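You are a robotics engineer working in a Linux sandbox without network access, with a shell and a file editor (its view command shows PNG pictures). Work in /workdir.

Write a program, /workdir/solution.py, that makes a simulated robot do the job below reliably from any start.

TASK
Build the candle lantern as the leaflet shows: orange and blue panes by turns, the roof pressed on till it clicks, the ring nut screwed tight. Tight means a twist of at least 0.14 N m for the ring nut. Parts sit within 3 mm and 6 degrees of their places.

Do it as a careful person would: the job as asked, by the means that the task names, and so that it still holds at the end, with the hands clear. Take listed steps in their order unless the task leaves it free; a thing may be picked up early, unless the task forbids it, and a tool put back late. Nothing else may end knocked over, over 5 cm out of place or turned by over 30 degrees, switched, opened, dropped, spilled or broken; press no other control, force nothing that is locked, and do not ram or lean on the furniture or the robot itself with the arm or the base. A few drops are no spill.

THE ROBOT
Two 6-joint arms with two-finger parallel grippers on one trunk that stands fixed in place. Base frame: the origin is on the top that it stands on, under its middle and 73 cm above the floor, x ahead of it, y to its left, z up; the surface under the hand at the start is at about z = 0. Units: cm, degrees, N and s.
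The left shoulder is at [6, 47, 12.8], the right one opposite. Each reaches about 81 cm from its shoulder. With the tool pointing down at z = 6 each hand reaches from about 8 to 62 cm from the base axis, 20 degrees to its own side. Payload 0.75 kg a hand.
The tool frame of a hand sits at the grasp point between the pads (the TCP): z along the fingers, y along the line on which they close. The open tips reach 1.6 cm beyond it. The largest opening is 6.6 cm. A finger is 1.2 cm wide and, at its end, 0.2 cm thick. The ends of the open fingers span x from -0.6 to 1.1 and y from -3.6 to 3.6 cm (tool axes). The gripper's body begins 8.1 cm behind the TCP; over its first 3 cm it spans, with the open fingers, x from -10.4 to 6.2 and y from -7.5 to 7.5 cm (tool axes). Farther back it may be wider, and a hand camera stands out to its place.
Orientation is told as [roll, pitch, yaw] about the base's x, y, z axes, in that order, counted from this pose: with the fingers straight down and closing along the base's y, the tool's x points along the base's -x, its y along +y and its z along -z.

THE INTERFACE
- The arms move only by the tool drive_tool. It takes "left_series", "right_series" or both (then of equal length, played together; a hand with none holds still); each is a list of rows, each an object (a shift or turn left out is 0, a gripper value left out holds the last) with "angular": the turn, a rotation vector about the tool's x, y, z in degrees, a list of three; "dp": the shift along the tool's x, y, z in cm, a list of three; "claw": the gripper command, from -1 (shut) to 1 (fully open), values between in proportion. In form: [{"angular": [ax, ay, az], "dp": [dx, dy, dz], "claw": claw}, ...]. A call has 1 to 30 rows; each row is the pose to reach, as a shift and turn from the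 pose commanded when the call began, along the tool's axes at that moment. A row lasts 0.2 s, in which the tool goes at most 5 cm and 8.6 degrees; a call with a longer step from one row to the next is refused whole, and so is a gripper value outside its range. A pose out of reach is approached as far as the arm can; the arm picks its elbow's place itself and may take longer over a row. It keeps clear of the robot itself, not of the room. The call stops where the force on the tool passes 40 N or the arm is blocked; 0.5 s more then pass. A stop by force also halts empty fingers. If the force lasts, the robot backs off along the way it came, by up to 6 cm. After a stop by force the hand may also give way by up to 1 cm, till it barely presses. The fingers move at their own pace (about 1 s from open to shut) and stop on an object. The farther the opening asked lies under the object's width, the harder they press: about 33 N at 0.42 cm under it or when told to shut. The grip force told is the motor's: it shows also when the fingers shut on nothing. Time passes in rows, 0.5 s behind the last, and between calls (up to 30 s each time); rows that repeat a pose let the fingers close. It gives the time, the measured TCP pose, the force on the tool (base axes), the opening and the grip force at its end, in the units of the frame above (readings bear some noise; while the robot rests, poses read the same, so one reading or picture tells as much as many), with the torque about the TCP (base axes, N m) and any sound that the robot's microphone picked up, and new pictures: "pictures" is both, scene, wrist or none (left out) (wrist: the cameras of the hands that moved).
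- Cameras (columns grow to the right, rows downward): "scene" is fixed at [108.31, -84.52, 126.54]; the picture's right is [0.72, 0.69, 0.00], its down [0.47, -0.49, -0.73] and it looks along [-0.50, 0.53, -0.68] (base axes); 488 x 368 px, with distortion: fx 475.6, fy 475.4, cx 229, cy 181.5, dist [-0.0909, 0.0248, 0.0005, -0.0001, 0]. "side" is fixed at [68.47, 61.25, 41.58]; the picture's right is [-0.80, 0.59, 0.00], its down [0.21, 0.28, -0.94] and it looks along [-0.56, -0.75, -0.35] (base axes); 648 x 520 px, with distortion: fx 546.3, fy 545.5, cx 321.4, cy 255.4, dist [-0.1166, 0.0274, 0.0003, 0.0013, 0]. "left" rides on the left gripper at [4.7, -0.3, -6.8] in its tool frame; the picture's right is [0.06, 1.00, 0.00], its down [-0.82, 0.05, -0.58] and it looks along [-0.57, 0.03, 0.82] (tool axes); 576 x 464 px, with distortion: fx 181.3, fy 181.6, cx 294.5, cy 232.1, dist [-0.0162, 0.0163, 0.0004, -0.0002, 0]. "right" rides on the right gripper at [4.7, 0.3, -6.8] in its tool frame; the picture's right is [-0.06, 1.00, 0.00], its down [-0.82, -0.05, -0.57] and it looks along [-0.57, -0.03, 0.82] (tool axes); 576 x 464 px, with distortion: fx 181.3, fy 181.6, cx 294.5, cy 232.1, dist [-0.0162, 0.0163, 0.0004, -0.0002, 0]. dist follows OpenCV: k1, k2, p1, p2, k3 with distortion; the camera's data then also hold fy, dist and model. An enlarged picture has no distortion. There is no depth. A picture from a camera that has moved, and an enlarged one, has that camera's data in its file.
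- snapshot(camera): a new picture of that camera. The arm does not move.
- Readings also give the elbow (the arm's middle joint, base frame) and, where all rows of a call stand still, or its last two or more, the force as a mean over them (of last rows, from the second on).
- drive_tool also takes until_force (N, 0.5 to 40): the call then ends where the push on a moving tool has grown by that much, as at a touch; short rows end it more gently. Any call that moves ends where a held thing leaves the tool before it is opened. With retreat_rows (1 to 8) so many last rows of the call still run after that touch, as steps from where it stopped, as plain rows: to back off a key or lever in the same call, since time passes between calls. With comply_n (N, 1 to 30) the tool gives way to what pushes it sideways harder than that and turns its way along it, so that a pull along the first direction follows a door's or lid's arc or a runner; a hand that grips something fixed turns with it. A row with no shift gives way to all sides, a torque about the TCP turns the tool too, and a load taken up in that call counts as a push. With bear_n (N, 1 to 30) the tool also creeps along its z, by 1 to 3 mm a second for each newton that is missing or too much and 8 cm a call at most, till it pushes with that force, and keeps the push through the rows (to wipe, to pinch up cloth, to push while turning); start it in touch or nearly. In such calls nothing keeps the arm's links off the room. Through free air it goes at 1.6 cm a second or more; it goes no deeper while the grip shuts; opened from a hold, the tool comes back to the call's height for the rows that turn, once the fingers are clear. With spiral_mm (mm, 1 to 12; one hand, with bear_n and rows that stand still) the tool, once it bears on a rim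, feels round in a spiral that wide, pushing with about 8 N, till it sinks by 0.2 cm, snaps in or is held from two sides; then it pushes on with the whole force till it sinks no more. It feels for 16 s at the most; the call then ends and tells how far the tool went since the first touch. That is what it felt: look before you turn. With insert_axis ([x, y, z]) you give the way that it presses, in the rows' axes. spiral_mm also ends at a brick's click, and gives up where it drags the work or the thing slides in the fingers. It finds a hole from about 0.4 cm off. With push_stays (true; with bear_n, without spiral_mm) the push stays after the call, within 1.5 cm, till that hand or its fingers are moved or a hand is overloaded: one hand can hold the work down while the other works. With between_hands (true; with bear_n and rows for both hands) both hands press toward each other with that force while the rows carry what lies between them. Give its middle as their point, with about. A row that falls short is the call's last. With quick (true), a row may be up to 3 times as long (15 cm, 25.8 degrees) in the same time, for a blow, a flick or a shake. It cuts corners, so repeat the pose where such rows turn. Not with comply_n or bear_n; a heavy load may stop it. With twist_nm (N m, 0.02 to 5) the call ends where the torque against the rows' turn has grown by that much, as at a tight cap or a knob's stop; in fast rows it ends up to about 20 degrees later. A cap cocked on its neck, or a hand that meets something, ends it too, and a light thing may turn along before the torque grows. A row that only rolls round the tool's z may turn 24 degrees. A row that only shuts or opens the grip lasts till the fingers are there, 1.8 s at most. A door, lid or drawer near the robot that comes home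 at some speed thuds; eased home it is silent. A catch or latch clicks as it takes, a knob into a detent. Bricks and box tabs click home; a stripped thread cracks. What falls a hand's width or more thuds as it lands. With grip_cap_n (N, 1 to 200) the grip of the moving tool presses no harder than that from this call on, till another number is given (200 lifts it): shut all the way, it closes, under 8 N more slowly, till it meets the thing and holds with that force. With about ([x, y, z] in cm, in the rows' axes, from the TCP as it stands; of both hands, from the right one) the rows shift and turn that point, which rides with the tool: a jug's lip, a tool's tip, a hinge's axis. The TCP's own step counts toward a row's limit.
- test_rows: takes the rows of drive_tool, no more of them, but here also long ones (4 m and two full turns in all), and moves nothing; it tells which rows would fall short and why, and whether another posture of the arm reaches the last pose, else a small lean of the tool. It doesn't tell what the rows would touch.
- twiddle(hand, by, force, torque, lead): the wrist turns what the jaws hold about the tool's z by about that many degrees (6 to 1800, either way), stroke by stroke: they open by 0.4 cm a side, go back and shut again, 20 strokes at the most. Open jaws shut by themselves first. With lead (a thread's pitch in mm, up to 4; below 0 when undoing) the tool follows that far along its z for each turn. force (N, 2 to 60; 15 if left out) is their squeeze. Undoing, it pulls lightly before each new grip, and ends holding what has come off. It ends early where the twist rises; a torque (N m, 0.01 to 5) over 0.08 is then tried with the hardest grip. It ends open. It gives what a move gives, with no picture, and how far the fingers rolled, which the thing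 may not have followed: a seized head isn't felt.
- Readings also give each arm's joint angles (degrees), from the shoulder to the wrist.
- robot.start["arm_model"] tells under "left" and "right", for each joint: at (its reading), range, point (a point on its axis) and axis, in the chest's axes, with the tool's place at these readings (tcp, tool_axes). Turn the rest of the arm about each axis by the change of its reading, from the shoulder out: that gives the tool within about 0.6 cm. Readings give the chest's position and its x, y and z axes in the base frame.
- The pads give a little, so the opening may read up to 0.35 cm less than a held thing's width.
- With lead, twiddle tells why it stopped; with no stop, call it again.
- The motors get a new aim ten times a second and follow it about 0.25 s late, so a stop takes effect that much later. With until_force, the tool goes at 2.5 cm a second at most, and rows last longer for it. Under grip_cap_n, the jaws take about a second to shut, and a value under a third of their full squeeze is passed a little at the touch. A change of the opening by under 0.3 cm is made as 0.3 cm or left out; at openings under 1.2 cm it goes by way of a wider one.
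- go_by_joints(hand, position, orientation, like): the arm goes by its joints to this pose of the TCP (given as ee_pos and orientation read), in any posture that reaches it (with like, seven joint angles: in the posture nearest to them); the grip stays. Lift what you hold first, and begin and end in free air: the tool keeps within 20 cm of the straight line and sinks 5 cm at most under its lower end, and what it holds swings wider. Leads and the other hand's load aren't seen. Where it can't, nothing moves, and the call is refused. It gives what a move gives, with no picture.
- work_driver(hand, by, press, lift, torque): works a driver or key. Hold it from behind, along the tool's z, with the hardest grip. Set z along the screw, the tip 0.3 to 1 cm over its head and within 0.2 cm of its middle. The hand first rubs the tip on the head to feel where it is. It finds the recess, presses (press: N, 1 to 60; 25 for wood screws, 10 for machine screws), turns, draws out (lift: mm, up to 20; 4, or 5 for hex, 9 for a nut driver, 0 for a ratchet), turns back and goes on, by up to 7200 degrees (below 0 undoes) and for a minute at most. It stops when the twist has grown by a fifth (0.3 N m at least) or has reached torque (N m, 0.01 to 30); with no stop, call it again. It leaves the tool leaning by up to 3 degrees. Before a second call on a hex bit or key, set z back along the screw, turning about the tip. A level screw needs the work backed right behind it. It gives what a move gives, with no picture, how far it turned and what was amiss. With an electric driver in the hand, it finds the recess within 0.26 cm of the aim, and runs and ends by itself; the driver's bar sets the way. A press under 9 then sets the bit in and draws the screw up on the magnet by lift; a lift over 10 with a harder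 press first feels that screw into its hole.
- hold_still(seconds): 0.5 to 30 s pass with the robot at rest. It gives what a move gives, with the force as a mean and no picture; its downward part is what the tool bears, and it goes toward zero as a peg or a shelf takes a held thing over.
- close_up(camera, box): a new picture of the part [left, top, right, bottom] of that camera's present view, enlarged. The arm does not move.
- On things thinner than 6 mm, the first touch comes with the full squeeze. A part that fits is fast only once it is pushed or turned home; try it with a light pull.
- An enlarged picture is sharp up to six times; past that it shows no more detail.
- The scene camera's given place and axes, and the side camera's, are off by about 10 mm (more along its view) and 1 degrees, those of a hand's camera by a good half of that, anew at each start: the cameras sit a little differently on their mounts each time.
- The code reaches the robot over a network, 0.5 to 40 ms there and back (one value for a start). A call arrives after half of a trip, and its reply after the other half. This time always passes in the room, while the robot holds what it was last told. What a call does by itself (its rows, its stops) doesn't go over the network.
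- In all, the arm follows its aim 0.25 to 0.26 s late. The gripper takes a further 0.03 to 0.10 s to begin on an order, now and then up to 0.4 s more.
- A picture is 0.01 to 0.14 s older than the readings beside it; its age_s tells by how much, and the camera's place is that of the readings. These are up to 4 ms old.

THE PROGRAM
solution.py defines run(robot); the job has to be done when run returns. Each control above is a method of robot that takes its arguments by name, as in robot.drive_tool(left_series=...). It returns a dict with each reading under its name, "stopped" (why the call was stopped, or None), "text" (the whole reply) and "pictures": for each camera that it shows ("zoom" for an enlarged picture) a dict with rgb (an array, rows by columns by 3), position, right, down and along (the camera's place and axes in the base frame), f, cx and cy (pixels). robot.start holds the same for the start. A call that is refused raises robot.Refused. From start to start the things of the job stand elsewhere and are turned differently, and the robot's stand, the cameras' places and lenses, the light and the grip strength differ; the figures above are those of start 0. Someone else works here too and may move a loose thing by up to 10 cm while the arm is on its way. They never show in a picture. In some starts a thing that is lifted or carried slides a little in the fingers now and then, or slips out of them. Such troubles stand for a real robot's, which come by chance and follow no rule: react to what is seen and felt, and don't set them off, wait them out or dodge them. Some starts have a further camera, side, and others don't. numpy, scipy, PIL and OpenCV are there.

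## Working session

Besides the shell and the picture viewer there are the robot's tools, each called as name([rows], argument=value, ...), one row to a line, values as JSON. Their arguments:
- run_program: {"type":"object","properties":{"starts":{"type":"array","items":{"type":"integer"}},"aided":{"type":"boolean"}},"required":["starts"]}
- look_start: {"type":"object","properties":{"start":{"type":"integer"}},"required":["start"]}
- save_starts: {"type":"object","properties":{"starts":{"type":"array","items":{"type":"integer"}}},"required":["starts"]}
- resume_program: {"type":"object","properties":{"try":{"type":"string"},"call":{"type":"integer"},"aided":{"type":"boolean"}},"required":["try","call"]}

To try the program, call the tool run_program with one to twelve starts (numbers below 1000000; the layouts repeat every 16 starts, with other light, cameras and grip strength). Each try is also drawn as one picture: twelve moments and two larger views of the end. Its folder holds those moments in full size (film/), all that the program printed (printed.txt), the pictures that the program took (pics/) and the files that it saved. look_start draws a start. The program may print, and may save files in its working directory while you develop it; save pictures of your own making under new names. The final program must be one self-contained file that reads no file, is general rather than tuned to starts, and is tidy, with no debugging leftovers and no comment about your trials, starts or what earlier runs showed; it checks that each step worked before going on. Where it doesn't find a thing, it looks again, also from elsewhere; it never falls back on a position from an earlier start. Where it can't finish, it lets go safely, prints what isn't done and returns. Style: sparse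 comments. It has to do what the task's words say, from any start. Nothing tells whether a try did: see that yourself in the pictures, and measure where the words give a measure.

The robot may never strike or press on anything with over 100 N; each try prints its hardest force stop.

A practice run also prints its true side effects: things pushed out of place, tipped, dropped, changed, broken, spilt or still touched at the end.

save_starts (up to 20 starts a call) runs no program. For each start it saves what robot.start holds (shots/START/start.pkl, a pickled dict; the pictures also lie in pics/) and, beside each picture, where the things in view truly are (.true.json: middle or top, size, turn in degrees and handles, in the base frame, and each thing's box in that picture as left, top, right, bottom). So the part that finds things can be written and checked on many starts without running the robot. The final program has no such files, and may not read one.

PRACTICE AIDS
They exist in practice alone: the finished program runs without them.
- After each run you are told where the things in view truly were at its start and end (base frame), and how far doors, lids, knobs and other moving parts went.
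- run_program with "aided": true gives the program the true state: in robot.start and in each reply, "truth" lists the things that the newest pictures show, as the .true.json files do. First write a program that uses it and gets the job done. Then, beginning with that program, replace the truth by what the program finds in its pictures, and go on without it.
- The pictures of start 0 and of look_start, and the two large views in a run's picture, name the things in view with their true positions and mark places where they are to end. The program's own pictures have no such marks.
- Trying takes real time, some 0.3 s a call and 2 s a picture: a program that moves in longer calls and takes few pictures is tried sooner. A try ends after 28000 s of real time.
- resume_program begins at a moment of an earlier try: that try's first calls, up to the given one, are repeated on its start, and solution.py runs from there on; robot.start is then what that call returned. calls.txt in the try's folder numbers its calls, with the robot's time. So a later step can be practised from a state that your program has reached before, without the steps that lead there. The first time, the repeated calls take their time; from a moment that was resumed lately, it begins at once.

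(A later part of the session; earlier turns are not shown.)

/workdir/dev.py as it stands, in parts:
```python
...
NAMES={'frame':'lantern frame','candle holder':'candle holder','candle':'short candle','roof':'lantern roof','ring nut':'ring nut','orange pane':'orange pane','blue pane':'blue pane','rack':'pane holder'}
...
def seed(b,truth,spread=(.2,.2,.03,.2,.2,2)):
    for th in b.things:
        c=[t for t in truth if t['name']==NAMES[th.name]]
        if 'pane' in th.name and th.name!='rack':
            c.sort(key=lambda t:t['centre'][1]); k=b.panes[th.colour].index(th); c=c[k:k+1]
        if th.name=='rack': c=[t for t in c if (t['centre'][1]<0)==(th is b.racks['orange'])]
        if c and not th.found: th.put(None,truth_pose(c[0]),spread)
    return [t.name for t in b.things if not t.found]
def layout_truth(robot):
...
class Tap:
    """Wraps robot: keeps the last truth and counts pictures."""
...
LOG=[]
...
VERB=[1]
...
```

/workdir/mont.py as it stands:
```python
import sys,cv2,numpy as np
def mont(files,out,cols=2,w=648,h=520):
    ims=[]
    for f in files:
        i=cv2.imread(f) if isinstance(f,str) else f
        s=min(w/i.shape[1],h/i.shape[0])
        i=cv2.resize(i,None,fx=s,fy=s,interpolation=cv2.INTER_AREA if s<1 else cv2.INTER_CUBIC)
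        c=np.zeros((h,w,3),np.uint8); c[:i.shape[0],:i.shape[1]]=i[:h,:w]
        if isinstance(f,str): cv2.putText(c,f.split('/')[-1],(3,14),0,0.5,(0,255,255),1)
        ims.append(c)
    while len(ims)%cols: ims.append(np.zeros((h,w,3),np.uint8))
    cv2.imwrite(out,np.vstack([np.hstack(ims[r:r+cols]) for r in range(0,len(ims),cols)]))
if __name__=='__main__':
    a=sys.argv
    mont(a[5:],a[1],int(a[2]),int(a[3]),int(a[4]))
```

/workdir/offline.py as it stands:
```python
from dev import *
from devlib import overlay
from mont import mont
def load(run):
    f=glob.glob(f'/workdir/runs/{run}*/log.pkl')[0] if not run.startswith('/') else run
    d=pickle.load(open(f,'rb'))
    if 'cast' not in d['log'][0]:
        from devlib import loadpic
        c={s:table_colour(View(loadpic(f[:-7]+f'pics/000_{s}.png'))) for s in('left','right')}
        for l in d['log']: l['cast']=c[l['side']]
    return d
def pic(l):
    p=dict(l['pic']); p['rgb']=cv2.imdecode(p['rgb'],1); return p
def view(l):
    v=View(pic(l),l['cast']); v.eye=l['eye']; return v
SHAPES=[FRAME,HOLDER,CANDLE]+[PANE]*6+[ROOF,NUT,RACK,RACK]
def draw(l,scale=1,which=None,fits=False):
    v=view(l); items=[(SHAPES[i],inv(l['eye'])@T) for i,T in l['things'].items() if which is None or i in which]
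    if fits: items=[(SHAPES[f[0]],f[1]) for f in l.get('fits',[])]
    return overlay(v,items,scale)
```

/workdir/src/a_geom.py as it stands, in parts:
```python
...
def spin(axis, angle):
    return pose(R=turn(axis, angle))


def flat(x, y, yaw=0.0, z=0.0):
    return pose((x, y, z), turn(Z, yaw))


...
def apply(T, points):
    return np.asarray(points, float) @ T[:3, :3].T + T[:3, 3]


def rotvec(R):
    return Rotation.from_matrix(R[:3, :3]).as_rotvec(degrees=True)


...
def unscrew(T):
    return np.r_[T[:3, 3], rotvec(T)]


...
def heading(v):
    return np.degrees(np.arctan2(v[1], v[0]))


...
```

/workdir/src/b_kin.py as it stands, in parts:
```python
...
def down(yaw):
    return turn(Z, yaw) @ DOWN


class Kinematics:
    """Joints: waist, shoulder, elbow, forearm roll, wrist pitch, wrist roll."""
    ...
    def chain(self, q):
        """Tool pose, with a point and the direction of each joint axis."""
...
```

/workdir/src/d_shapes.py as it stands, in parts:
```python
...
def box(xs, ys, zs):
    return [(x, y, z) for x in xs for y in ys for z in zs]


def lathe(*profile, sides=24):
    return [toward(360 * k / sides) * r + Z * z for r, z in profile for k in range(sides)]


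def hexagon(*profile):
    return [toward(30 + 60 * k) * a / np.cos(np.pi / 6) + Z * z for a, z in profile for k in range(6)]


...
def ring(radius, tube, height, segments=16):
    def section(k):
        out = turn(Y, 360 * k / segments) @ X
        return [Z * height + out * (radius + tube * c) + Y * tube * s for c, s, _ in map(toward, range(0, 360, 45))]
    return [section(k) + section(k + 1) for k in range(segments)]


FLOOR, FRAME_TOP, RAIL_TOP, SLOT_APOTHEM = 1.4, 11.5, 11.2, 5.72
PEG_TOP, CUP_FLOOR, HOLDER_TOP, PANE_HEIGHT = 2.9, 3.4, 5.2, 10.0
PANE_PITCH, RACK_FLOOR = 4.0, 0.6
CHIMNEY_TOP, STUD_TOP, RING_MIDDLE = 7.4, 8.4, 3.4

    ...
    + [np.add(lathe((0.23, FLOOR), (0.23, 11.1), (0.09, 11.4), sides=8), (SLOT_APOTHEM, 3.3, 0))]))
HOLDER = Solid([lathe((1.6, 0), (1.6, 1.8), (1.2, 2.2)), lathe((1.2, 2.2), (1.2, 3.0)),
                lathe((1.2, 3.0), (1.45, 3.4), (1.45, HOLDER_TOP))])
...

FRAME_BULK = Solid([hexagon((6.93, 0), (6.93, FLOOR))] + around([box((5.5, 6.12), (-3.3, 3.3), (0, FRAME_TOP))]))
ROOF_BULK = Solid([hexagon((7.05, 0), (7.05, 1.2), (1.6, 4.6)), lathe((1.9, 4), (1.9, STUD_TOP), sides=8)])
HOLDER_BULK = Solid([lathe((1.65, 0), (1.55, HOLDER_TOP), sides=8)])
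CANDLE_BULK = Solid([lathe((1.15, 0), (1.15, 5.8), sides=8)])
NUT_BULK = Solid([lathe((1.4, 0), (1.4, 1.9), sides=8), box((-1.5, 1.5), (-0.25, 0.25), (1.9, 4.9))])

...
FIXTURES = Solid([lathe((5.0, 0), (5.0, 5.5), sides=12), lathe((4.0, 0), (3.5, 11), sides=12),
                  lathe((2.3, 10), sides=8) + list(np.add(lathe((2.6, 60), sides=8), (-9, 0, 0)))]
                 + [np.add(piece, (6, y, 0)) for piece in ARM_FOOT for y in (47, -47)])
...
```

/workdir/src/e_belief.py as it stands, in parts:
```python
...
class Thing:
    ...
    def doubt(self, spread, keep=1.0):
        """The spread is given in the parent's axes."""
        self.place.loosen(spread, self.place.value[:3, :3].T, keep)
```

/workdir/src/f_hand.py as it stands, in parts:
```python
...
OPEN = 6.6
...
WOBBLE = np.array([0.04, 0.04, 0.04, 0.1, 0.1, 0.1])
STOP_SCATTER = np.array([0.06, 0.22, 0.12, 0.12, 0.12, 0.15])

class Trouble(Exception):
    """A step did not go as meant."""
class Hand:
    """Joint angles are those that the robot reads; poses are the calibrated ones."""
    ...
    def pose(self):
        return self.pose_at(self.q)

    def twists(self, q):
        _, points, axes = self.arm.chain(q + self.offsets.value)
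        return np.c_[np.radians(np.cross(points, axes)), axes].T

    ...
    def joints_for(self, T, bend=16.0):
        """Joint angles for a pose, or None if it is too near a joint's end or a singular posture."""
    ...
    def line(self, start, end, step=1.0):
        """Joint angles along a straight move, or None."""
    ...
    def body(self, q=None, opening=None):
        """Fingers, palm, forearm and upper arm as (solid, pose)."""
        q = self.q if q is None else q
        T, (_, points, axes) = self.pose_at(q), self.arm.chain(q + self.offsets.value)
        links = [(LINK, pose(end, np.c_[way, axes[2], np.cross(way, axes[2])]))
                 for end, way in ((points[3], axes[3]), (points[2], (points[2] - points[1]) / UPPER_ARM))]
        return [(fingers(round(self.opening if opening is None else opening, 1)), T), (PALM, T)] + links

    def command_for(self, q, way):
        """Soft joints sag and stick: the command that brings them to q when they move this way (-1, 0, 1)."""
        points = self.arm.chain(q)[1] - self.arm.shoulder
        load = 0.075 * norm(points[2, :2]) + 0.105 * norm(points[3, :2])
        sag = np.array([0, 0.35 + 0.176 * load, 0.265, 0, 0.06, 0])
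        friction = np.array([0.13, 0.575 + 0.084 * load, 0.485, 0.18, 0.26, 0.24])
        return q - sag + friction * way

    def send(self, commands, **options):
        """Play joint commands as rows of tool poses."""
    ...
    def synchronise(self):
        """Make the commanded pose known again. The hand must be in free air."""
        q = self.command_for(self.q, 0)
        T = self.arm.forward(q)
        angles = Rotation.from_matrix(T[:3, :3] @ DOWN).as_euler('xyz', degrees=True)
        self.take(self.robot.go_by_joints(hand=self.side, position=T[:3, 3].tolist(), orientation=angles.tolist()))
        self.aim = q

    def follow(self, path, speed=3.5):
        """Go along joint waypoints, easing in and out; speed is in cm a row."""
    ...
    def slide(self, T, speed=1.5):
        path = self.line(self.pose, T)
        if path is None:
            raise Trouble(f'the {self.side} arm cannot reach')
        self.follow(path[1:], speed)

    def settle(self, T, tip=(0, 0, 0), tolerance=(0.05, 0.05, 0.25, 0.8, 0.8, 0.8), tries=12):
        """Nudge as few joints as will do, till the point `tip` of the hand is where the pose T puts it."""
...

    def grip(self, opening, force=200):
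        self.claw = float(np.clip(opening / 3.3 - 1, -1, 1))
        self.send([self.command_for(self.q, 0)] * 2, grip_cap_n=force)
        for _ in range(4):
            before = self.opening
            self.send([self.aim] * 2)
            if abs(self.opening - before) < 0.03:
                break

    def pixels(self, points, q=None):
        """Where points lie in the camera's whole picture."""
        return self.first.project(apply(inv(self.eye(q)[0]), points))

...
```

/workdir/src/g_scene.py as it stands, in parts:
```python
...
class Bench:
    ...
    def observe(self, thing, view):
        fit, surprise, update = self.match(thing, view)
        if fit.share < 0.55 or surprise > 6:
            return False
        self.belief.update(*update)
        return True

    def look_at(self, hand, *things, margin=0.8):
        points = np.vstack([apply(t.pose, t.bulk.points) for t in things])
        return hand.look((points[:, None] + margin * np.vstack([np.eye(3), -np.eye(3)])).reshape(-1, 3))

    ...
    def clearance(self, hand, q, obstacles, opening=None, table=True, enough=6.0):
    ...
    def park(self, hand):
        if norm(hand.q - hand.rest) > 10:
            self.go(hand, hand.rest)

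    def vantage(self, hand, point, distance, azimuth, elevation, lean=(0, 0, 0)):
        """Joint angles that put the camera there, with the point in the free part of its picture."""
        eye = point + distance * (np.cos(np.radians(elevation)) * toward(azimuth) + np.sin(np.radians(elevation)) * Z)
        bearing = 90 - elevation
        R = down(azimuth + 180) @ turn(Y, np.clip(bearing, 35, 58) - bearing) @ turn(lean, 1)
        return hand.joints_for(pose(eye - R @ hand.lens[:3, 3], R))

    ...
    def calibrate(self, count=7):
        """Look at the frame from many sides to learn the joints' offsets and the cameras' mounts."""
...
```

View /workdir/tmp/m1.png

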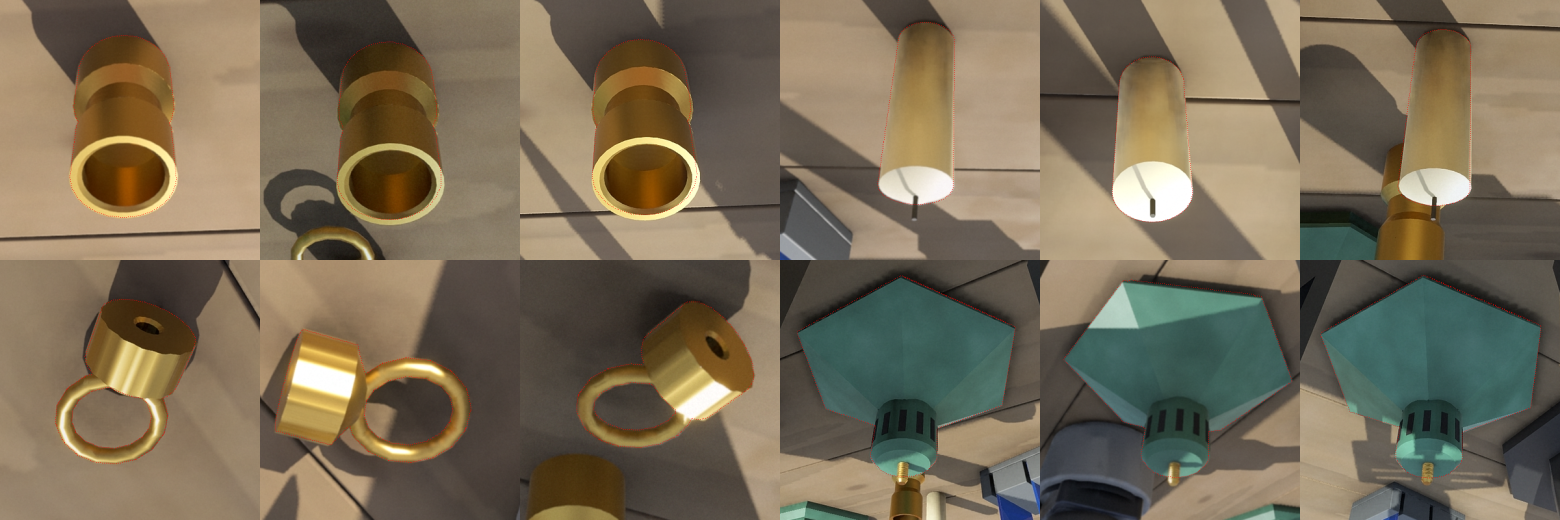

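```bash
cd /workdir && python - <<'EOF'
s=open('src/d_shapes.py').read()
a=s.index("HOLDER = Solid"); b=s.index("FRAME_BULK")
s=s[:a]+'''HOLDER = Solid([lathe((1.59, 0), (1.59, 1.85), (1.18, 2.25)), lathe((1.18, 2.25), (1.18, 3.05)),
                lathe((1.18, 3.05), (1.44, 3.4), (1.44, HOLDER_TOP))])
CANDLE = Solid([lathe((1.1, 0), (1.1, CANDLE_TOP), (0.15, 5.8))])
PANE = Solid([box((-2.95, 2.95), (-0.15, 0.15), (0, PANE_HEIGHT))])
RACK = Solid([box((-3.6, 3.6), (-5.4, 5.4), (0, 2.6))])
ROOF = Solid([hexagon((6.6, 0), (6.6, 0.7)), hexagon((7.07, 0.7), (7.07, 0.92), (1.6, 4.6)),
              lathe((1.88, 4.0), (1.88, 6.97), (1.5, CHIMNEY_TOP))])
NUT = Solid([lathe((1.34, 0), (1.34, 1.4), (0.55, 1.87), sides=16)] + ring(1.41, 0.245, RING_MIDDLE))

'''+s[b:]
s=s.replace("PEG_TOP, CUP_FLOOR, HOLDER_TOP, PANE_HEIGHT = 2.9, 3.4, 5.2, 10.0","PEG_TOP, CUP_FLOOR, HOLDER_TOP, CANDLE_TOP, PANE_HEIGHT = 2.9, 3.4, 5.2, 5.48, 10.0")
s=s.replace("7.4, 8.4, 3.4","7.37, 8.4, 3.22").replace("lathe((1.15, 0), (1.15, 5.8), sides=8)","lathe((1.15, 0), (1.15, 6.3), sides=8)").replace("box((-1.5, 1.5), (-0.25, 0.25), (1.9, 4.9))","box((-1.7, 1.7), (-0.25, 0.25), (1.9, 4.9))")
open('src/d_shapes.py','w').write(s)

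s=open('src/f_hand.py').read()
s=s.replace('''    def grip(self, opening''','''    def dip(self, depth):
        """Go down by the shoulder alone, so that the other joints stay put. Gives the depth reached."""
        start, height = self.q, self.pose[2, 3]
        step = SHOULDER * depth / -self.twists(start)[2, 1] if False else SHOULDER * depth / self.lever
        for extra in (0.0, 0.35, 0.7, 1.05):
            self.send([self.command_for(start + step * s, SHOULDER) + SHOULDER * extra for s in (0.5, 1, 1)])
            if height - self.pose[2, 3] > depth - 0.25:
                break
        return height - self.pose[2, 3]

    @property
    def lever(self):
        """How far the hand sinks for each degree of the shoulder."""
        return np.radians(norm(self.pose[:2, 3] - self.arm.shoulder[:2]))

    def grip(self, opening''').replace("SHOULDER * depth / -self.twists(start)[2, 1] if False else ","")
s=s.replace("STOP_SCATTER =","SHOULDER, ROLL = np.eye(6)[[1, 5]]\nSTOP_SCATTER =")
open('src/f_hand.py','w').write(s)
EOF
cat > src/h_job.py <<'EOF'


# ---------------------------------------------------------------- handling

IN_HAND = (0.25, 0.08, 0.25, 1.2, 4.0, 1.2)
SLIPPED = (0.8, 0.1, 0.8, 1.5, 14.0, 2.0)
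CLEAR_OF_FRAME = FRAME_TOP + 1.2


def from_above(height, yaws, x=0.0):
    return [pose((x, 0, height), down(yaw)) for yaw in yaws]


class Handler(Bench):
    def nearer(self, thing):
        return self.left if thing.pose[1, 3] > 0 else self.right

    def gap(self, hand, path, ignore=(), opening=None):
        obstacles = self.obstacles(hand, (*ignore, hand.other))
        return min(self.clearance(hand, q, obstacles, opening, table=False) for q in path[::-2])

    def best_grasp(self, hand, thing, grasps, opening, rise, ignore=()):
        """The grasp, in the thing's axes, that has the most room; None if none will do."""
        options = []
        for grasp in grasps:
            T = thing.pose @ grasp
            path = hand.line(pose(Z * rise) @ T, T)
            if path is not None:
                gap = self.gap(hand, path, (thing, *ignore), opening)
                if gap > 0.3:
                    options.append((min(gap, 3.0) - abs(path[0, 5]) / 150, grasp))
        return max(options, key=lambda option: option[0])[1] if options else None

    def sight(self, hand, thing, doubt=NUDGED):
        thing.doubt(doubt)
        return self.observe(thing, self.look_at(hand, thing, margin=1.5))

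    def approach(self, hand, thing, grasps, opening, rise=6.5):
        """Bring the open fingers round a thing, with a last look from just above it."""
        hand.grip(opening)
        grasp = self.best_grasp(hand, thing, grasps, opening, rise)
        if grasp is None:
            raise Trouble(f'no room to grasp the {thing.name}')
        self.go(hand, hand.joints_for(pose(Z * rise) @ thing.pose @ grasp, bend=10.0))
        if not self.sight(hand, thing):
            raise Trouble(f'the {thing.name} is not where it was')
        T = thing.pose @ grasp
        hand.slide(pose(Z * 2.8) @ T)
        hand.slide(T, 1.0)
        hand.settle(T, tolerance=(0.08, 0.08, 0.15, 1.2, 1.2, 1.5), tries=4)

    def pick(self, hand, part, grasps, width, lift):
        self.approach(hand, part, grasps, min(width + (1.8 if width < 1 else 2.2), OPEN))
        hand.grip(0)
        if not width - 0.45 < hand.opening < width + 0.3:
            raise Trouble(f'the fingers missed the {part.name}')
        held = inv(hand.pose) @ part.pose
        grip_point = apply(inv(held), (0, 0, 0))[2] * Z
        held[1, 3] -= apply(held, grip_point)[1]
        part.put(hand, held, IN_HAND)
        hand.held = part
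        hand.slide(pose(Z * lift) @ hand.pose)

    def release(self, hand, parent, opening, rise):
        part, hand.held = hand.held, None
        part.put(parent, part.pose if parent is None else inv(parent.pose) @ part.pose, NUDGED)
        hand.grip(opening)
        hand.slide(pose(Z * rise) @ hand.pose)

    # ---- the frame has to stand within reach of the arm that works on it

    def bring(self, hand, reach):
        frame = self.frame
        here, shoulder = frame.pose[:3, 3] * [1, 1, 0], hand.arm.shoulder * [1, 1, 0]
        if norm(here - shoulder) < reach + 1 and norm(here) > 15:
            return
        loose = [t for t in self.things if t.found and t.parent is None and t is not frame]
        points = np.vstack([FIXTURES.skin] + [apply(t.pose, t.bulk.skin) for t in loose])
        points = apply(inv(frame.pose), points[points[:, 2] < FRAME_TOP] * [1, 1, 0] + 0.5 * Z)
        room = min(1.5, FRAME_BULK.distance(points).min() - 0.1)

        def cost(spot):
            return 0.3 * norm(spot - here) + 0.3 * abs(spot[0] - 18) + 3 * max(norm(spot - shoulder) - reach, 0)

        spots = [np.array([x, y, 0.0]) for x in range(16, 34) for y in range(-16, 17)]
        for spot in sorted((spot for spot in spots if norm(spot - shoulder) < reach + 2), key=cost):
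            shift = frame.pose[:3, :3].T @ (spot - here)
            if all(FRAME_BULK.distance(points - shift * s).min() > room for s in np.linspace(1, 0, 12)):
                if self.drag(spot - here):
                    return
        raise Trouble('no free place for the frame')

    def drag(self, shift):
        frame, options = self.frame, []
        inside = [t for t in self.things if t.parent is frame]
        glazed = [round(heading(t.place.value[:3, 3]) / 60) % 6 for t in inside if t.shape is PANE]
        for hand, side, yaw in product(self.hands, set(range(6)) - set(glazed), (90, -90)):
            grasp = spin(Z, 60 * side) @ pose((6.02, 0, RAIL_TOP + 0.6), down(yaw))
            T = frame.pose @ grasp
            paths = [hand.line(a, b, 3.0) for a, b in ((pose(Z * 6.5) @ T, T), (T, pose(shift) @ T),
                                                       (pose(shift) @ T, pose(shift + Z * 4) @ T))]
            if all(path is not None for path in paths):
                path = np.vstack(paths)
                gap = self.gap(hand, path, (frame, *inside), 2.0)
                if gap > 1.0:
                    options.append((min(gap, 3) + min(path[:, 2].min(), 60) / 15 - np.abs(path[:, 5]).max() / 200, hand, grasp))
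        if not options:
            return False
        _, hand, grasp = max(options, key=lambda option: option[0])
        self.park(hand.other)
        self.approach(hand, frame, [grasp], 2.0)
        hand.grip(0)
        start = hand.pose
        hand.follow(hand.line(pose(Z * 0.15) @ start, pose(shift + Z * 0.15) @ start), 0.8)
        frame.put(None, pose((hand.pose - start)[:3, 3] * [1, 1, 0]) @ frame.pose, NUDGED)
        hand.grip(2.0)
        hand.slide(pose(Z * 4) @ hand.pose)
        if not self.sight(hand, frame, (0.6, 0.6, 0.02, 0.1, 0.1, 5)):
            raise Trouble('the frame is not where it was put')
        return True

    # ---- fitting a held part

    def best_seat(self, hand, seats, held, rise, ignore):
        """Of the part's equal poses in the frame, the one that suits the hand best."""
        options = []
        for seat in seats:
            T = self.frame.pose @ seat @ inv(held)
            path = hand.line(pose(Z * rise) @ T, T, 2.0)
            if path is not None:
                gap = self.gap(hand, path, ignore, 3.0)
                if gap > 0.5:
                    options.append((min(gap, 3.0) - abs(path[0, 5]) / 150, seat, path))
        if not options:
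            raise Trouble(f'the {hand.side} arm has no room over the frame')
        return max(options, key=lambda option: option[0])[1:]

    def post_watcher(self, hand, part, T, path):
        """Put the idle hand where its camera sees the part at T, out of the working hand's way."""
        watcher, points = hand.other, apply(T, part.shape.skin)
        middle = apply(T, part.shape.middle)
        screens = hand.body(path[0])[:2] + [(FIXTURES, np.eye(4))]
        screens += [(t.shape, t.pose) for t in self.things if t.found and t is not part]
        obstacles = self.obstacles(watcher, (hand,)) + hand.body(path[0]) + hand.body(path[-1])
        wanted = np.vstack([points, apply(self.frame.pose, FRAME_BULK.points)])
        options = []
        for distance, azimuth, elevation in product((24, 30), range(-10, 135, 12), (18, 32)):
            q = self.vantage(watcher, middle, distance, watcher.sign * azimuth, elevation)
            if q is None or not watcher.first.inside(watcher.pixels(points, q), 10).all():
                continue
            eye = watcher.eye(q)[0][:3, 3]
            hidden = np.any([solid.hides(apply(inv(S), eye), apply(inv(S), points))
                             for solid, S in screens + watcher.body(q, OPEN)[:1]], axis=0)
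            way = (eye - middle) / distance
            score = 1 - hidden.mean() + 0.5 * watcher.first.inside(watcher.pixels(wanted, q)).mean()
            score += min(abs(way @ T[:3, 1]), 0.7) * (part.shape is PANE) - 0.004 * distance - 0.001 * norm(q - watcher.q)
            options.append((score, q))
        for _, q in sorted(options, key=lambda option: -option[0]):
            if self.clearance(watcher, q, obstacles) > 3.5:
                if watcher.opening < OPEN - 0.3:
                    watcher.grip(OPEN)
                self.go(watcher, q)
                return
        raise Trouble('no place from which to watch')

    def measure(self, hand):
        """See the held part and the frame from both hands."""
        part, seen = hand.held, 0
        part.doubt(IN_HAND)
        self.frame.doubt(NUDGED)
        for looker in (hand.other, hand):
            view = self.look_at(looker, part, self.frame)
            self.observe(self.frame, view)
            seen += self.observe(part, view)
        return seen

    def aim(self, hand, seat, height, settle=True):
        """Hold the part that far over its seat."""
        held = hand.held.place.value
        T = pose(Z * height) @ self.frame.pose @ seat @ inv(held)
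        if norm(T[:3, 3] - hand.pose[:3, 3]) > 0.4 or norm(rotvec(T @ inv(hand.pose))) > 2:
            hand.slide(T, 1.2)
        if settle:
            hand.settle(T, held[:3, 3])
EOF
cat >> dev.py <<'EOF'
ARM=[]
_send=Hand.send
def _logsend(self,commands,**kw):
    try: return _send(self,commands,**kw)
    finally: ARM.append((self.side,self.aim.copy(),self.q.copy(),self.force,self.torque,self.held is not None,self.robot.calls,self.robot.last.get('text','')[:0]))
Hand.send=_logsend
def dump(b):
    pickle.dump(dict(log=LOG,arm=ARM,cal={h.side:(h.offsets.value,h.mount.value,h.lens,h.base.value) for h in b.hands}),open('log.pkl','wb'))
def sound(robot):
    return [l for l in robot.last.get('text','').split('\n') if any(w in l.lower() for w in('sound','click','thud','crack','heard'))]
def rel(b,part): return unscrew(inv(b.frame.pose)@part.pose)
def true_rel(b,robot,name):
    fr=[t for t in robot.truth if t['name']=='lantern frame']
    return [(np.round(np.subtract(t['centre'],fr[0]['centre'])[:2],1).tolist(),t['foot_top_z'],t['tilt']) for t in robot.truth if t['name']==name and fr and norm(np.subtract(t['centre'],fr[0]['centre'])[:2])<8]
EOF
cat > solution.py <<'EOF'
import sys; sys.path.insert(0,'/workdir')
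from dev import *
def fit(b,robot,hand,part,grasps,width,seats,entry,lift,travel):
    b.bring(hand,50 if part.shape is not PANE else 45)
    inside=[b.frame]+[t for t in b.things if t.parent is b.frame]
    rise=CLEAR_OF_FRAME-seats[0][2,3]
    seat,path=b.best_seat(hand,seats,inv(grasps[0]),rise,inside)
    b.post_watcher(hand,part,pose(Z*(entry+.6))@b.frame.pose@seat,path)
    b.pick(hand,part,grasps,width,lift); print(part.name,'opening',hand.opening,'call',robot.calls)
    seat,path=b.best_seat(hand,seats,part.place.value,rise,inside)
    b.go(hand,path[0]); b.measure(hand)
    if rise>entry+2:
        b.aim(hand,seat,rise,False); b.aim(hand,seat,entry+.6,False); b.measure(hand)
    b.aim(hand,seat,entry+.45); print('hover',unscrew(inv(b.frame.pose@seat)@part.pose),'held',unscrew(part.place.value@grasps[0])[:3],'call',robot.calls)
    print('dip',hand.dip(1.0),hand.force)
    T=pose(Z*(entry-travel))@b.frame.pose@seat@inv(part.place.value)
    hand.slide(T,.8); print('down',unscrew(inv(b.frame.pose@seat)@part.pose),hand.force,sound(robot))
    if part.shape is not PANE:
        for d in(.7,1.4,2.1):
            hand.send([hand.command_for(hand.joints_for(pose(-Z*d)@T),np.array([0,1,0,0,0,0]))]*3); print('  press',d,unscrew(inv(b.frame.pose@seat)@part.pose)[:3],hand.force,sound(robot))
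    b.release(hand,b.frame,width+.7,max(rise-entry+travel-3.5,3) if part.shape is not PANE else 3)
    part.place.value=seat; b.look_at(hand.other,b.frame); print('TRUE',true_rel(b,robot,NAMES[part.name]))
def run(robot):
    robot=Tap(robot); b=Handler(robot)
    try:
        VERB[0]=0
        seed(b,layout_truth(robot)); b.frame.doubt(ROUGH); b.floor=0
        for h in b.hands: h.synchronise()
        b.calibrate(); VERB[0]=1
        fit(b,robot,b.nearer(b.holder),b.holder,from_above(5.3,range(0,360,30)),2.88,[flat(0,0,y,FLOOR) for y in range(30,390,60)],1.5,4,1.5)
        fit(b,robot,b.nearer(b.candle),b.candle,from_above(5.3,range(0,360,30)),2.2,[flat(0,0,y,FLOOR+CUP_FLOOR) for y in range(30,390,60)],1.8,4,1.8)
        k0=int(round((heading(b.right.arm.shoulder-b.frame.pose[:3,3])-heading(b.frame.pose[:3,0]))/60))
        for n,c in enumerate(('orange','blue')):
            for i,p in enumerate(b.panes[c]):
                seats=[spin(Z,60*(k0+n+2*i))@flat(SLOT_APOTHEM,0,y,FLOOR) for y in(90,-90)]
                fit(b,robot,b.nearer(p),p,from_above(9.8,(0,180)),.3,seats,10.1,11,8.1)
    except Exception: traceback.print_exc(file=sys.stdout)
    dump(b)
EOF
python -c "import dev"
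```

```text
(no output)
```

run_program(starts=[3], aided=true)

```text
start 3: the program ran to its end; ended at 408 s after 267 calls; force stops 0; side effects: none; picture: runs/012_start3/film.png
truly, at the start (base frame, cm): lantern frame middle [23.5, -7.3, 5.8], turned -1.0 degrees; candle holder middle [9.4, -12.5, 2.6], turned 0.0 degrees; short candle middle [31.2, 7.0, 2.9], turned -57.0 degrees; orange pane middle [18.4, -39.7, 5.6], turned 163.0 degrees; orange pane middle [19.6, -35.9, 5.6], turned 163.0 degrees; orange pane middle [20.7, -32.1, 5.6], turned 163.0 degrees; blue pane middle [24.7, 17.7, 5.6], turned -167.0 degrees; blue pane middle [23.8, 21.6, 5.6], turned -167.0 degrees; blue pane middle [22.9, 25.5, 5.6], turned -167.0 degrees; lantern roof middle [4.5, 15.5, 4.2], turned 179.0 degrees; ring nut middle [15.4, -24.4, 1.4], turned -23.0 degrees; pane holder middle [23.8, 21.5, 1.3], turned 103.0 degrees; pane holder middle [19.6, -35.8, 1.3], turned 73.0 degrees
truly, at the end (base frame, cm): lantern frame middle [18.1, 3.6, 5.8], turned -2.0 degrees; candle holder middle [18.0, 3.6, 4.0], turned 61.0 degrees; short candle middle [22.2, 1.8, 3.0], turned 70.0 degrees; orange pane middle [17.8, -2.2, 6.4], turned 178.0 degrees; orange pane middle [23.1, 6.3, 6.4], turned -62.0 degrees; orange pane middle [13.2, 6.6, 6.4], turned -122.0 degrees; blue pane middle [22.9, 0.5, 9.5], turned 58.0 degrees; blue pane middle [18.2, 9.3, 6.4], turned 178.0 degrees; blue pane middle [13.0, 0.9, 6.4], turned 118.0 degrees; lantern roof middle [4.5, 15.5, 4.2], turned 179.0 degrees; ring nut middle [15.4, -24.4, 1.4], turned -23.0 degrees; pane holder middle [23.7, 21.8, 1.3], turned 104.0 degrees; leaflet middle [-16.9, -8.3, 13.3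], turned 89.0 degrees; pane holder middle [19.6, -36.1, 1.3], turned 69.0 degrees
, 11.4], 0), ([5.1, 2.6], [1.4, 11.4], 0), ([-4.9, 3.1], [1.4, 11.4], 0)]
  v42 r frame share 0.95 n 335 surprise 0.3 shift [-0.05  0.02  0.01 -0.01 -0.01  0.17] 0.05s
  v43 r frame share 0.93 n 327 surprise 0.4 shift [-0.12  0.04 -0.01 -0.04 -0.    1.42] 0.05s
  v44 l blue pane share 0.85 n 122 surprise 0.3 shift [ 0.09 -0.04 -0.    0.    0.01 -0.34] 0.02s
blue pane opening 0.19 call 211
  v45 r frame share 0.82 n 241 surprise 1.6 shift [-0.03 -0.08  0.12  0.13 -0.05 -0.14] 0.04s
  v45 r blue pane share 0.85 n 104 surprise 0.5 shift [ 0.07 -0.06 -0.08  0.16 -0.07  0.07] 0.02s
  v46 l frame share 0.85 n 295 surprise 1.9 shift [ 0.1   0.12  0.04  0.07 -0.05 -0.03] 0.02s
  v46 l blue pane share 1.00 n 60 surprise 1.2 shift [-0.    0.02  0.   -0.23 -0.    0.04] 0.02s
hover [-0.01 -0.   10.36 -0.26 -0.32  0.06] held [-0.08 -0.   -0.05] call 218
dip 0.8421300572394195 [-1.   1.1  1. ]
down [-0.1  -0.08  3.06 -0.65  0.51 -0.2 ] [ 1.4 -2.7  8.4] []
TRUE [([4.8, -3.1], [4.5, 14.5], 0)]
  v48 l blue pane share 1.00 n 121 surprise 0.3 shift [ 0.08  0.   -0.    0.04  0.   -0.13] 0.02s
blue pane opening 0.19 call 235
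  v49 r frame share 0.00 n 0 surprise 0.0 shift [0. 0. 0. 0. 0. 0.] 0.00s
  v49 r blue pane share 0.00 n 0 surprise 0.0 shift [0. 0. 0. 0. 0. 0.] 0.00s
  v50 l frame share 0.99 n 187 surprise 1.1 shift [ 0.08  0.1  -0.02  0.   -0.18 -0.04] 0.04s
  v50 l blue pane share 1.00 n 60 surprise 0.5 shift [ 0.05 -0.   -0.07  0.14 -1.12  0.65] 0.03s
hover [ 0.02 -0.   10.57 -0.18  0.16  0.09] held [-0.19  0.03  0.07] call 241
dip 0.9344898829524233 [-0.6  1.3 -0.9]
down [-0.08 -0.    2.04 -0.13  0.14  0.23] [ 1.4 -1.2  2. ] []
TRUE [([4.8, -3.1], [4.4, 14.5], 1), ([0.1, 5.7], [1.4, 11.4], 0)]
  v52 l blue pane share 0.98 n 122 surprise 0.2 shift [ 0.07 -0.04  0.    0.02 -0.    0.03] 0.02s
blue pane opening 0.19 call 257
  v53 r frame share 0.95 n 210 surprise 0.9 shift [-0.02 -0.08  0.06 -0.1  -0.02 -0.09] 0.04s
  v53 r blue pane share 0.81 n 104 surprise 0.3 shift [ 0.07 -0.01 -0.03  0.18  0.21  0.12] 0.02s
  v54 l frame share 0.95 n 153 surprise 1.8 shift [0.02 0.06 0.02 0.2  0.12 0.09] 0.03s
  v54 l blue pane share 1.00 n 66 surprise 1.5 shift [-0.07  0.04  0.03 -0.16 -0.23 -0.16] 0.02s
hover [-0.04  0.07 10.44  0.03  0.01 -0.16] held [ 0.07 -0.01  0.01] call 261
dip 0.853870428242125 [-0.1  0.4  0.3]
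down [-0.04  0.    2.09 -0.01  0.1   0.02] [-0.5 -1.4  1.5] []
TRUE [([4.8, -3.1], [4.4, 14.5], 1), ([0.1, 5.7], [1.4, 11.4], 0), ([-5.1, -2.7], [1.4, 11.4], 0)]
```

```bash
cd /workdir && head -52 runs/012_start3/printed.txt | cut -c1-125; python - <<'EOF'
from offline import *
d=load('012'); L=d['log']
mont([draw(L[i],fits=True) for i in (15,16,17,18,19,22,23,24,25,26,27,28)],'tmp/m1.png',4,400,320)
EOF
```

```text
  v14 r candle holder share 0.95 n 137 surprise 0.9 shift [-0.05 -0.22  0.03  0.03 -0.15 -0.92] 0.02s
candle holder opening 2.85 call 46
  v15 l frame share 0.98 n 398 surprise 1.9 shift [-0.12  0.01 -0.13 -0.03 -0.15 -0.17] 0.04s
  v15 l candle holder share 0.86 n 65 surprise 0.5 shift [ 0.01  0.05 -0.03  0.94 -0.89 -0.36] 0.03s
  v16 r frame share 0.99 n 385 surprise 1.5 shift [ 0.09 -0.    0.02  0.04  0.02  0.18] 0.03s
  v16 r candle holder share 0.82 n 78 surprise 1.3 shift [-0.02 -0.02  0.   -0.5  -0.06 -0.4 ] 0.02s
  v17 l frame share 0.90 n 469 surprise 1.8 shift [ 0.   -0.03 -0.04 -0.05 -0.07 -0.07] 0.05s
  v17 l candle holder share 1.00 n 20 surprise 0.6 shift [ 0.03  0.   -0.05  1.21 -1.32 -0.17] 0.02s
  v18 r frame share 0.97 n 537 surprise 1.0 shift [ 0.02 -0.    0.02  0.02  0.09  0.02] 0.03s
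  v18 r candle holder share 0.81 n 36 surprise 1.0 shift [-0.03 -0.    0.01 -1.17  0.73 -0.19] 0.02s
hover [ 0.01 -0.02  1.94  0.08 -0.75  0.09] held [-0.02  0.02  0.06] call 53
dip 0.8674329895564119 [-0.2 -0.4  0.6]
down [-0.   -0.02 -0.03 -0.06  0.08  0.03] [-1.2  0.2  6.6] []
  press 0.7 [ 0.01 -0.02 -0.04] [-2.9 -7.  17.6] []
  press 1.4 [ 0.18  0.09 -0.29] [-4.  -6.4 18.7] []
  press 2.1 [ 0.24  0.12 -0.41] [-3.7 -8.4 28.2] []
TRUE [([0.1, 0.1], [1.4, 6.6], 0)]
  v20 r frame share 0.99 n 455 surprise 0.9 shift [-0.01  0.01  0.04  0.03  0.07  0.16] 0.05s
  v21 r frame share 0.88 n 443 surprise 1.2 shift [ 0.02 -0.01  0.07  0.07 -0.1  -0.06] 0.04s
  v22 l candle share 0.97 n 111 surprise 1.2 shift [ 0.36 -0.07 -0.02 -0.15 -0.09  1.03] 0.02s
candle opening 2.01 call 88
  v23 r frame share 0.99 n 420 surprise 1.2 shift [ 0.12 -0.08  0.05  0.1   0.04 -0.16] 0.04s
  v23 r candle share 0.50 n 52 surprise 2.1 shift [ 0.14 -0.21 -0.49 -6.7  -4.02 -0.07] 0.02s
  v24 l frame share 0.99 n 336 surprise 1.8 shift [-0.1   0.11 -0.    0.01  0.1   0.07] 0.02s
  v24 l candle share 0.84 n 45 surprise 0.2 shift [-0.02  0.04  0.06  0.28 -0.08 -0.04] 0.02s
  v25 r frame share 1.00 n 539 surprise 0.5 shift [-0.01 -0.   -0.01  0.01  0.02 -0.03] 0.06s
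  v25 r candle share 0.60 n 43 surprise 2.8 shift [ 0.4  -0.54  0.06 -0.37 -0.04 -0.26] 0.03s
  v26 l frame share 0.99 n 446 surprise 0.8 shift [ 0.02  0.02 -0.01  0.01 -0.07 -0.01] 0.02s
  v26 l candle share 0.34 n 35 surprise 1.9 shift [ 0.    0.08 -0.06 -1.82  0.75 -1.17] 0.01s
hover [ 0.02 -0.03  2.1   0.09 -0.24  0.28] held [-0.56  0.06 -0.12] call 95
dip 0.2004865435231391 [ 1.1  0.7 17.8]
down [ 0.37 -0.64  1.8  -2.49 -0.83  0.02] [ 2.4 -4.1 22.1] []
  press 0.7 [ 0.51 -0.85  1.72] [ 2.3 -4.2 21.7] []
  press 1.4 [ 0.73 -1.18  1.54] [ 4.4 -6.1 23.1] []
  press 2.1 [ 0.93 -1.53  1.29] [  5.8 -11.5  27. ] []
TRUE [([4.2, -2.4], [1.3, 4.9], 105)]
  v28 r frame share 0.91 n 454 surprise 1.0 shift [-0.05  0.04 -0.02  0.07 -0.11  0.15] 0.05s
  v29 r frame share 0.87 n 409 surprise 0.5 shift [ 0.2  -0.04  0.02 -0.01 -0.02 -1.76] 0.05s
  v30 r orange pane share 0.60 n 87 surprise 1.6 shift [ 0.21  0.33  0.02  0.22 -0.02 -3.54] 0.02s
orange pane opening 0.19 call 134
  v31 l frame share 1.00 n 88 surprise 0.8 shift [-0.05 -0.08 -0.05 -0.11 -0.07 -0.62] 0.03s
  v31 l orange pane share 0.00 n 0 surprise 0.0 shift [0. 0. 0. 0. 0. 0.] 0.00s
  v32 r frame share 0.98 n 359 surprise 1.8 shift [ 0.04  0.03 -0.02 -0.03  0.1   0.45] 0.02s
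  v32 r orange pane share 0.77 n 57 surprise 2.1 shift [-0.02 -0.11 -0.64  0.39  3.63 -0.3 ] 0.02s
hover [ 0.07 -0.   10.58  0.02  0.11 -0.03] held [0.51 0.17 0.61] call 138
dip 0.7810764321760182 [ 0.8 -0.2  1. ]
down [ 0.5  -0.17  2.12 -0.29 -0.43  0.3 ] [-3.   1.8  4.2] []
TRUE [([-0.4, -5.7], [1.4, 11.4], 0)]
  v34 r orange pane share 0.85 n 123 surprise 1.0 shift [-0.01  0.04 -0.    0.06 -0.   -3.08] 0.02s
orange pane opening 0.19 call 154
  v35 l frame share 0.97 n 261 surprise 2.2 shift [ 0.41 -0.14 -0.13 -0.06 -0.24  1.12] 0.04s
  v35 l orange pane share 0.86 n 106 surprise 1.1 shift [-0.23  0.04 -0.05 -1.25 -0.83  0.58] 0.02s
```

View /workdir/tmp/m1.png

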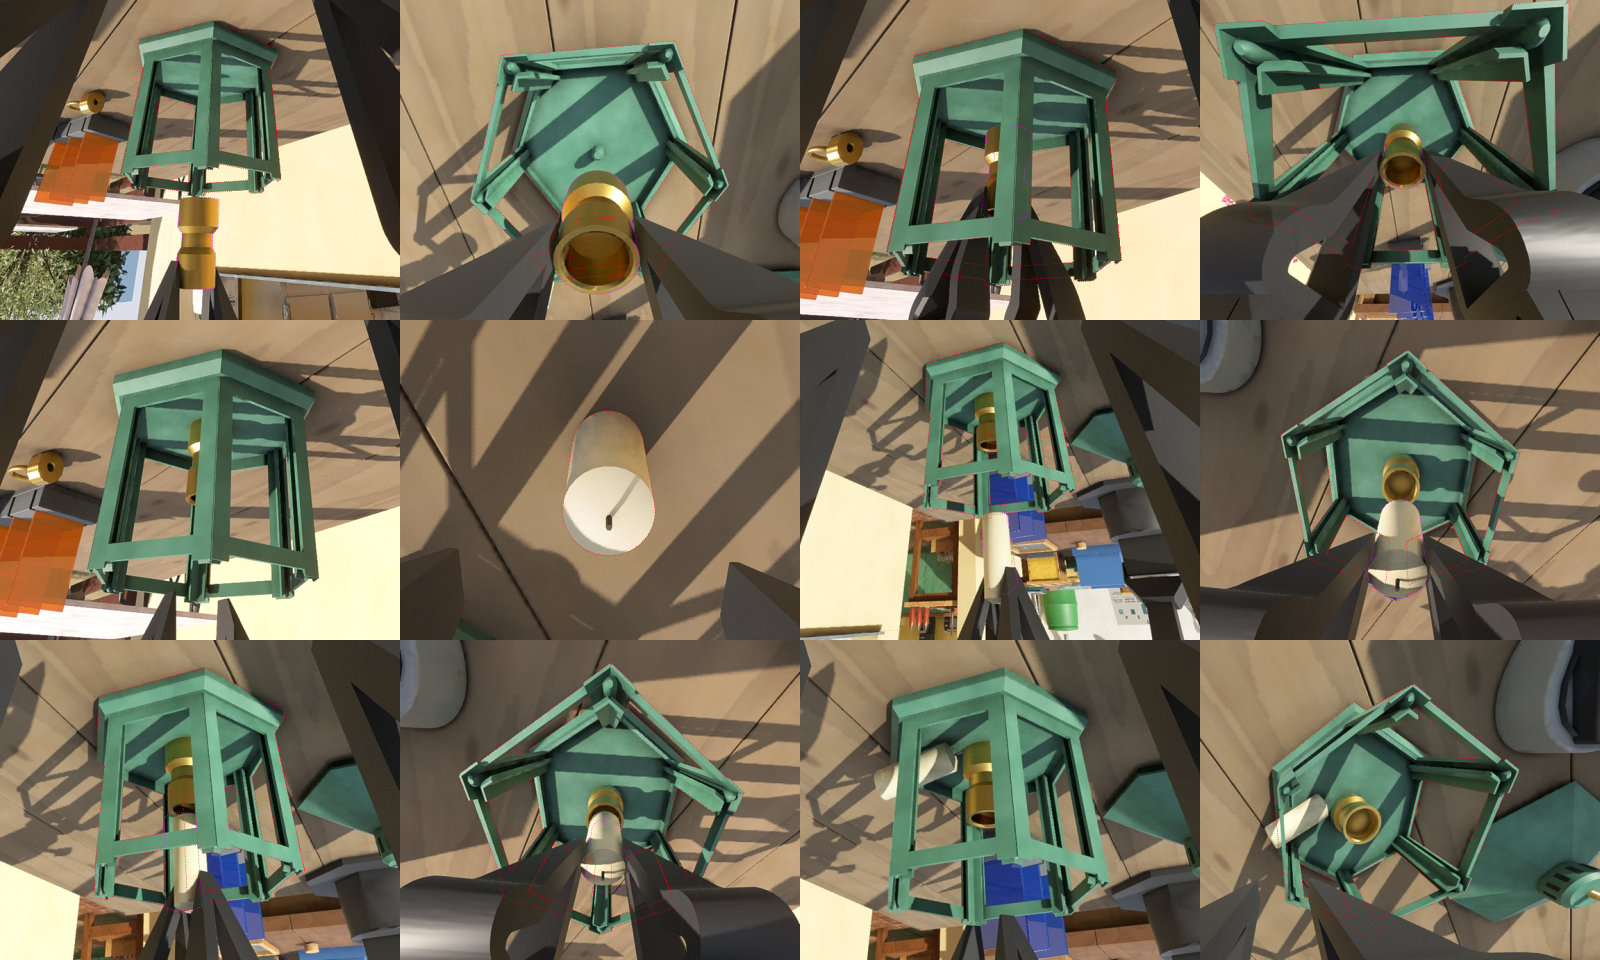

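```bash
cd /workdir; python - <<'EOF'
from offline import *
d=load('012'); L=d['log']
mont([draw(L[i],fits=True) for i in (30,34,31,32,44,45,46,49)],'tmp/m1.png',4,400,320)
A=d['arm']; K={s:Kinematics((6,y,12.8)) for s,y in(('left',47),('right',-47))}
Xs=[];Ys=[]
for side,aim,q,F,tq,held,c,_ in A:
    T,pts,ax=K[side].chain(q); tau=(np.cross(ax,T[:3,3]-pts)@F)/100+ax@tq
    p=pts-K[side].shoulder; load=0.075*norm(p[2,:2])+0.105*norm(p[3,:2])
    Xs.append(np.r_[q-aim,load]); Ys.append(tau)
Xs,Ys=np.array(Xs),np.array(Ys)
for j in range(6):
    M=np.c_[Xs[:,j],np.ones(len(Xs)),Xs[:,6]]; c=np.linalg.lstsq(M,Ys[:,j],rcond=None)[0]; print(j,np.array2string(c,precision=3),'rms',(Ys[:,j]-M@c).std().round(3),'lag range',Xs[:,j].min().round(2),Xs[:,j].max().round(2))
EOF
```

```text
0 [ 1.168 -0.048  0.011] rms 0.3 lag range -0.8 0.52
1 [ 1.346  0.093 -0.348] rms 1.725 lag range -2.23 3.06
2 [ 2.984 -0.529 -0.113] rms 0.953 lag range -1.65 1.52
3 [ 0.285  0.048 -0.005] rms 0.167 lag range -0.66 0.42
4 [ 0.499 -0.517  0.083] rms 0.71 lag range -0.6 1.5
5 [ 0.096  0.005 -0.001] rms 0.037 lag range -1.24 1.38
```

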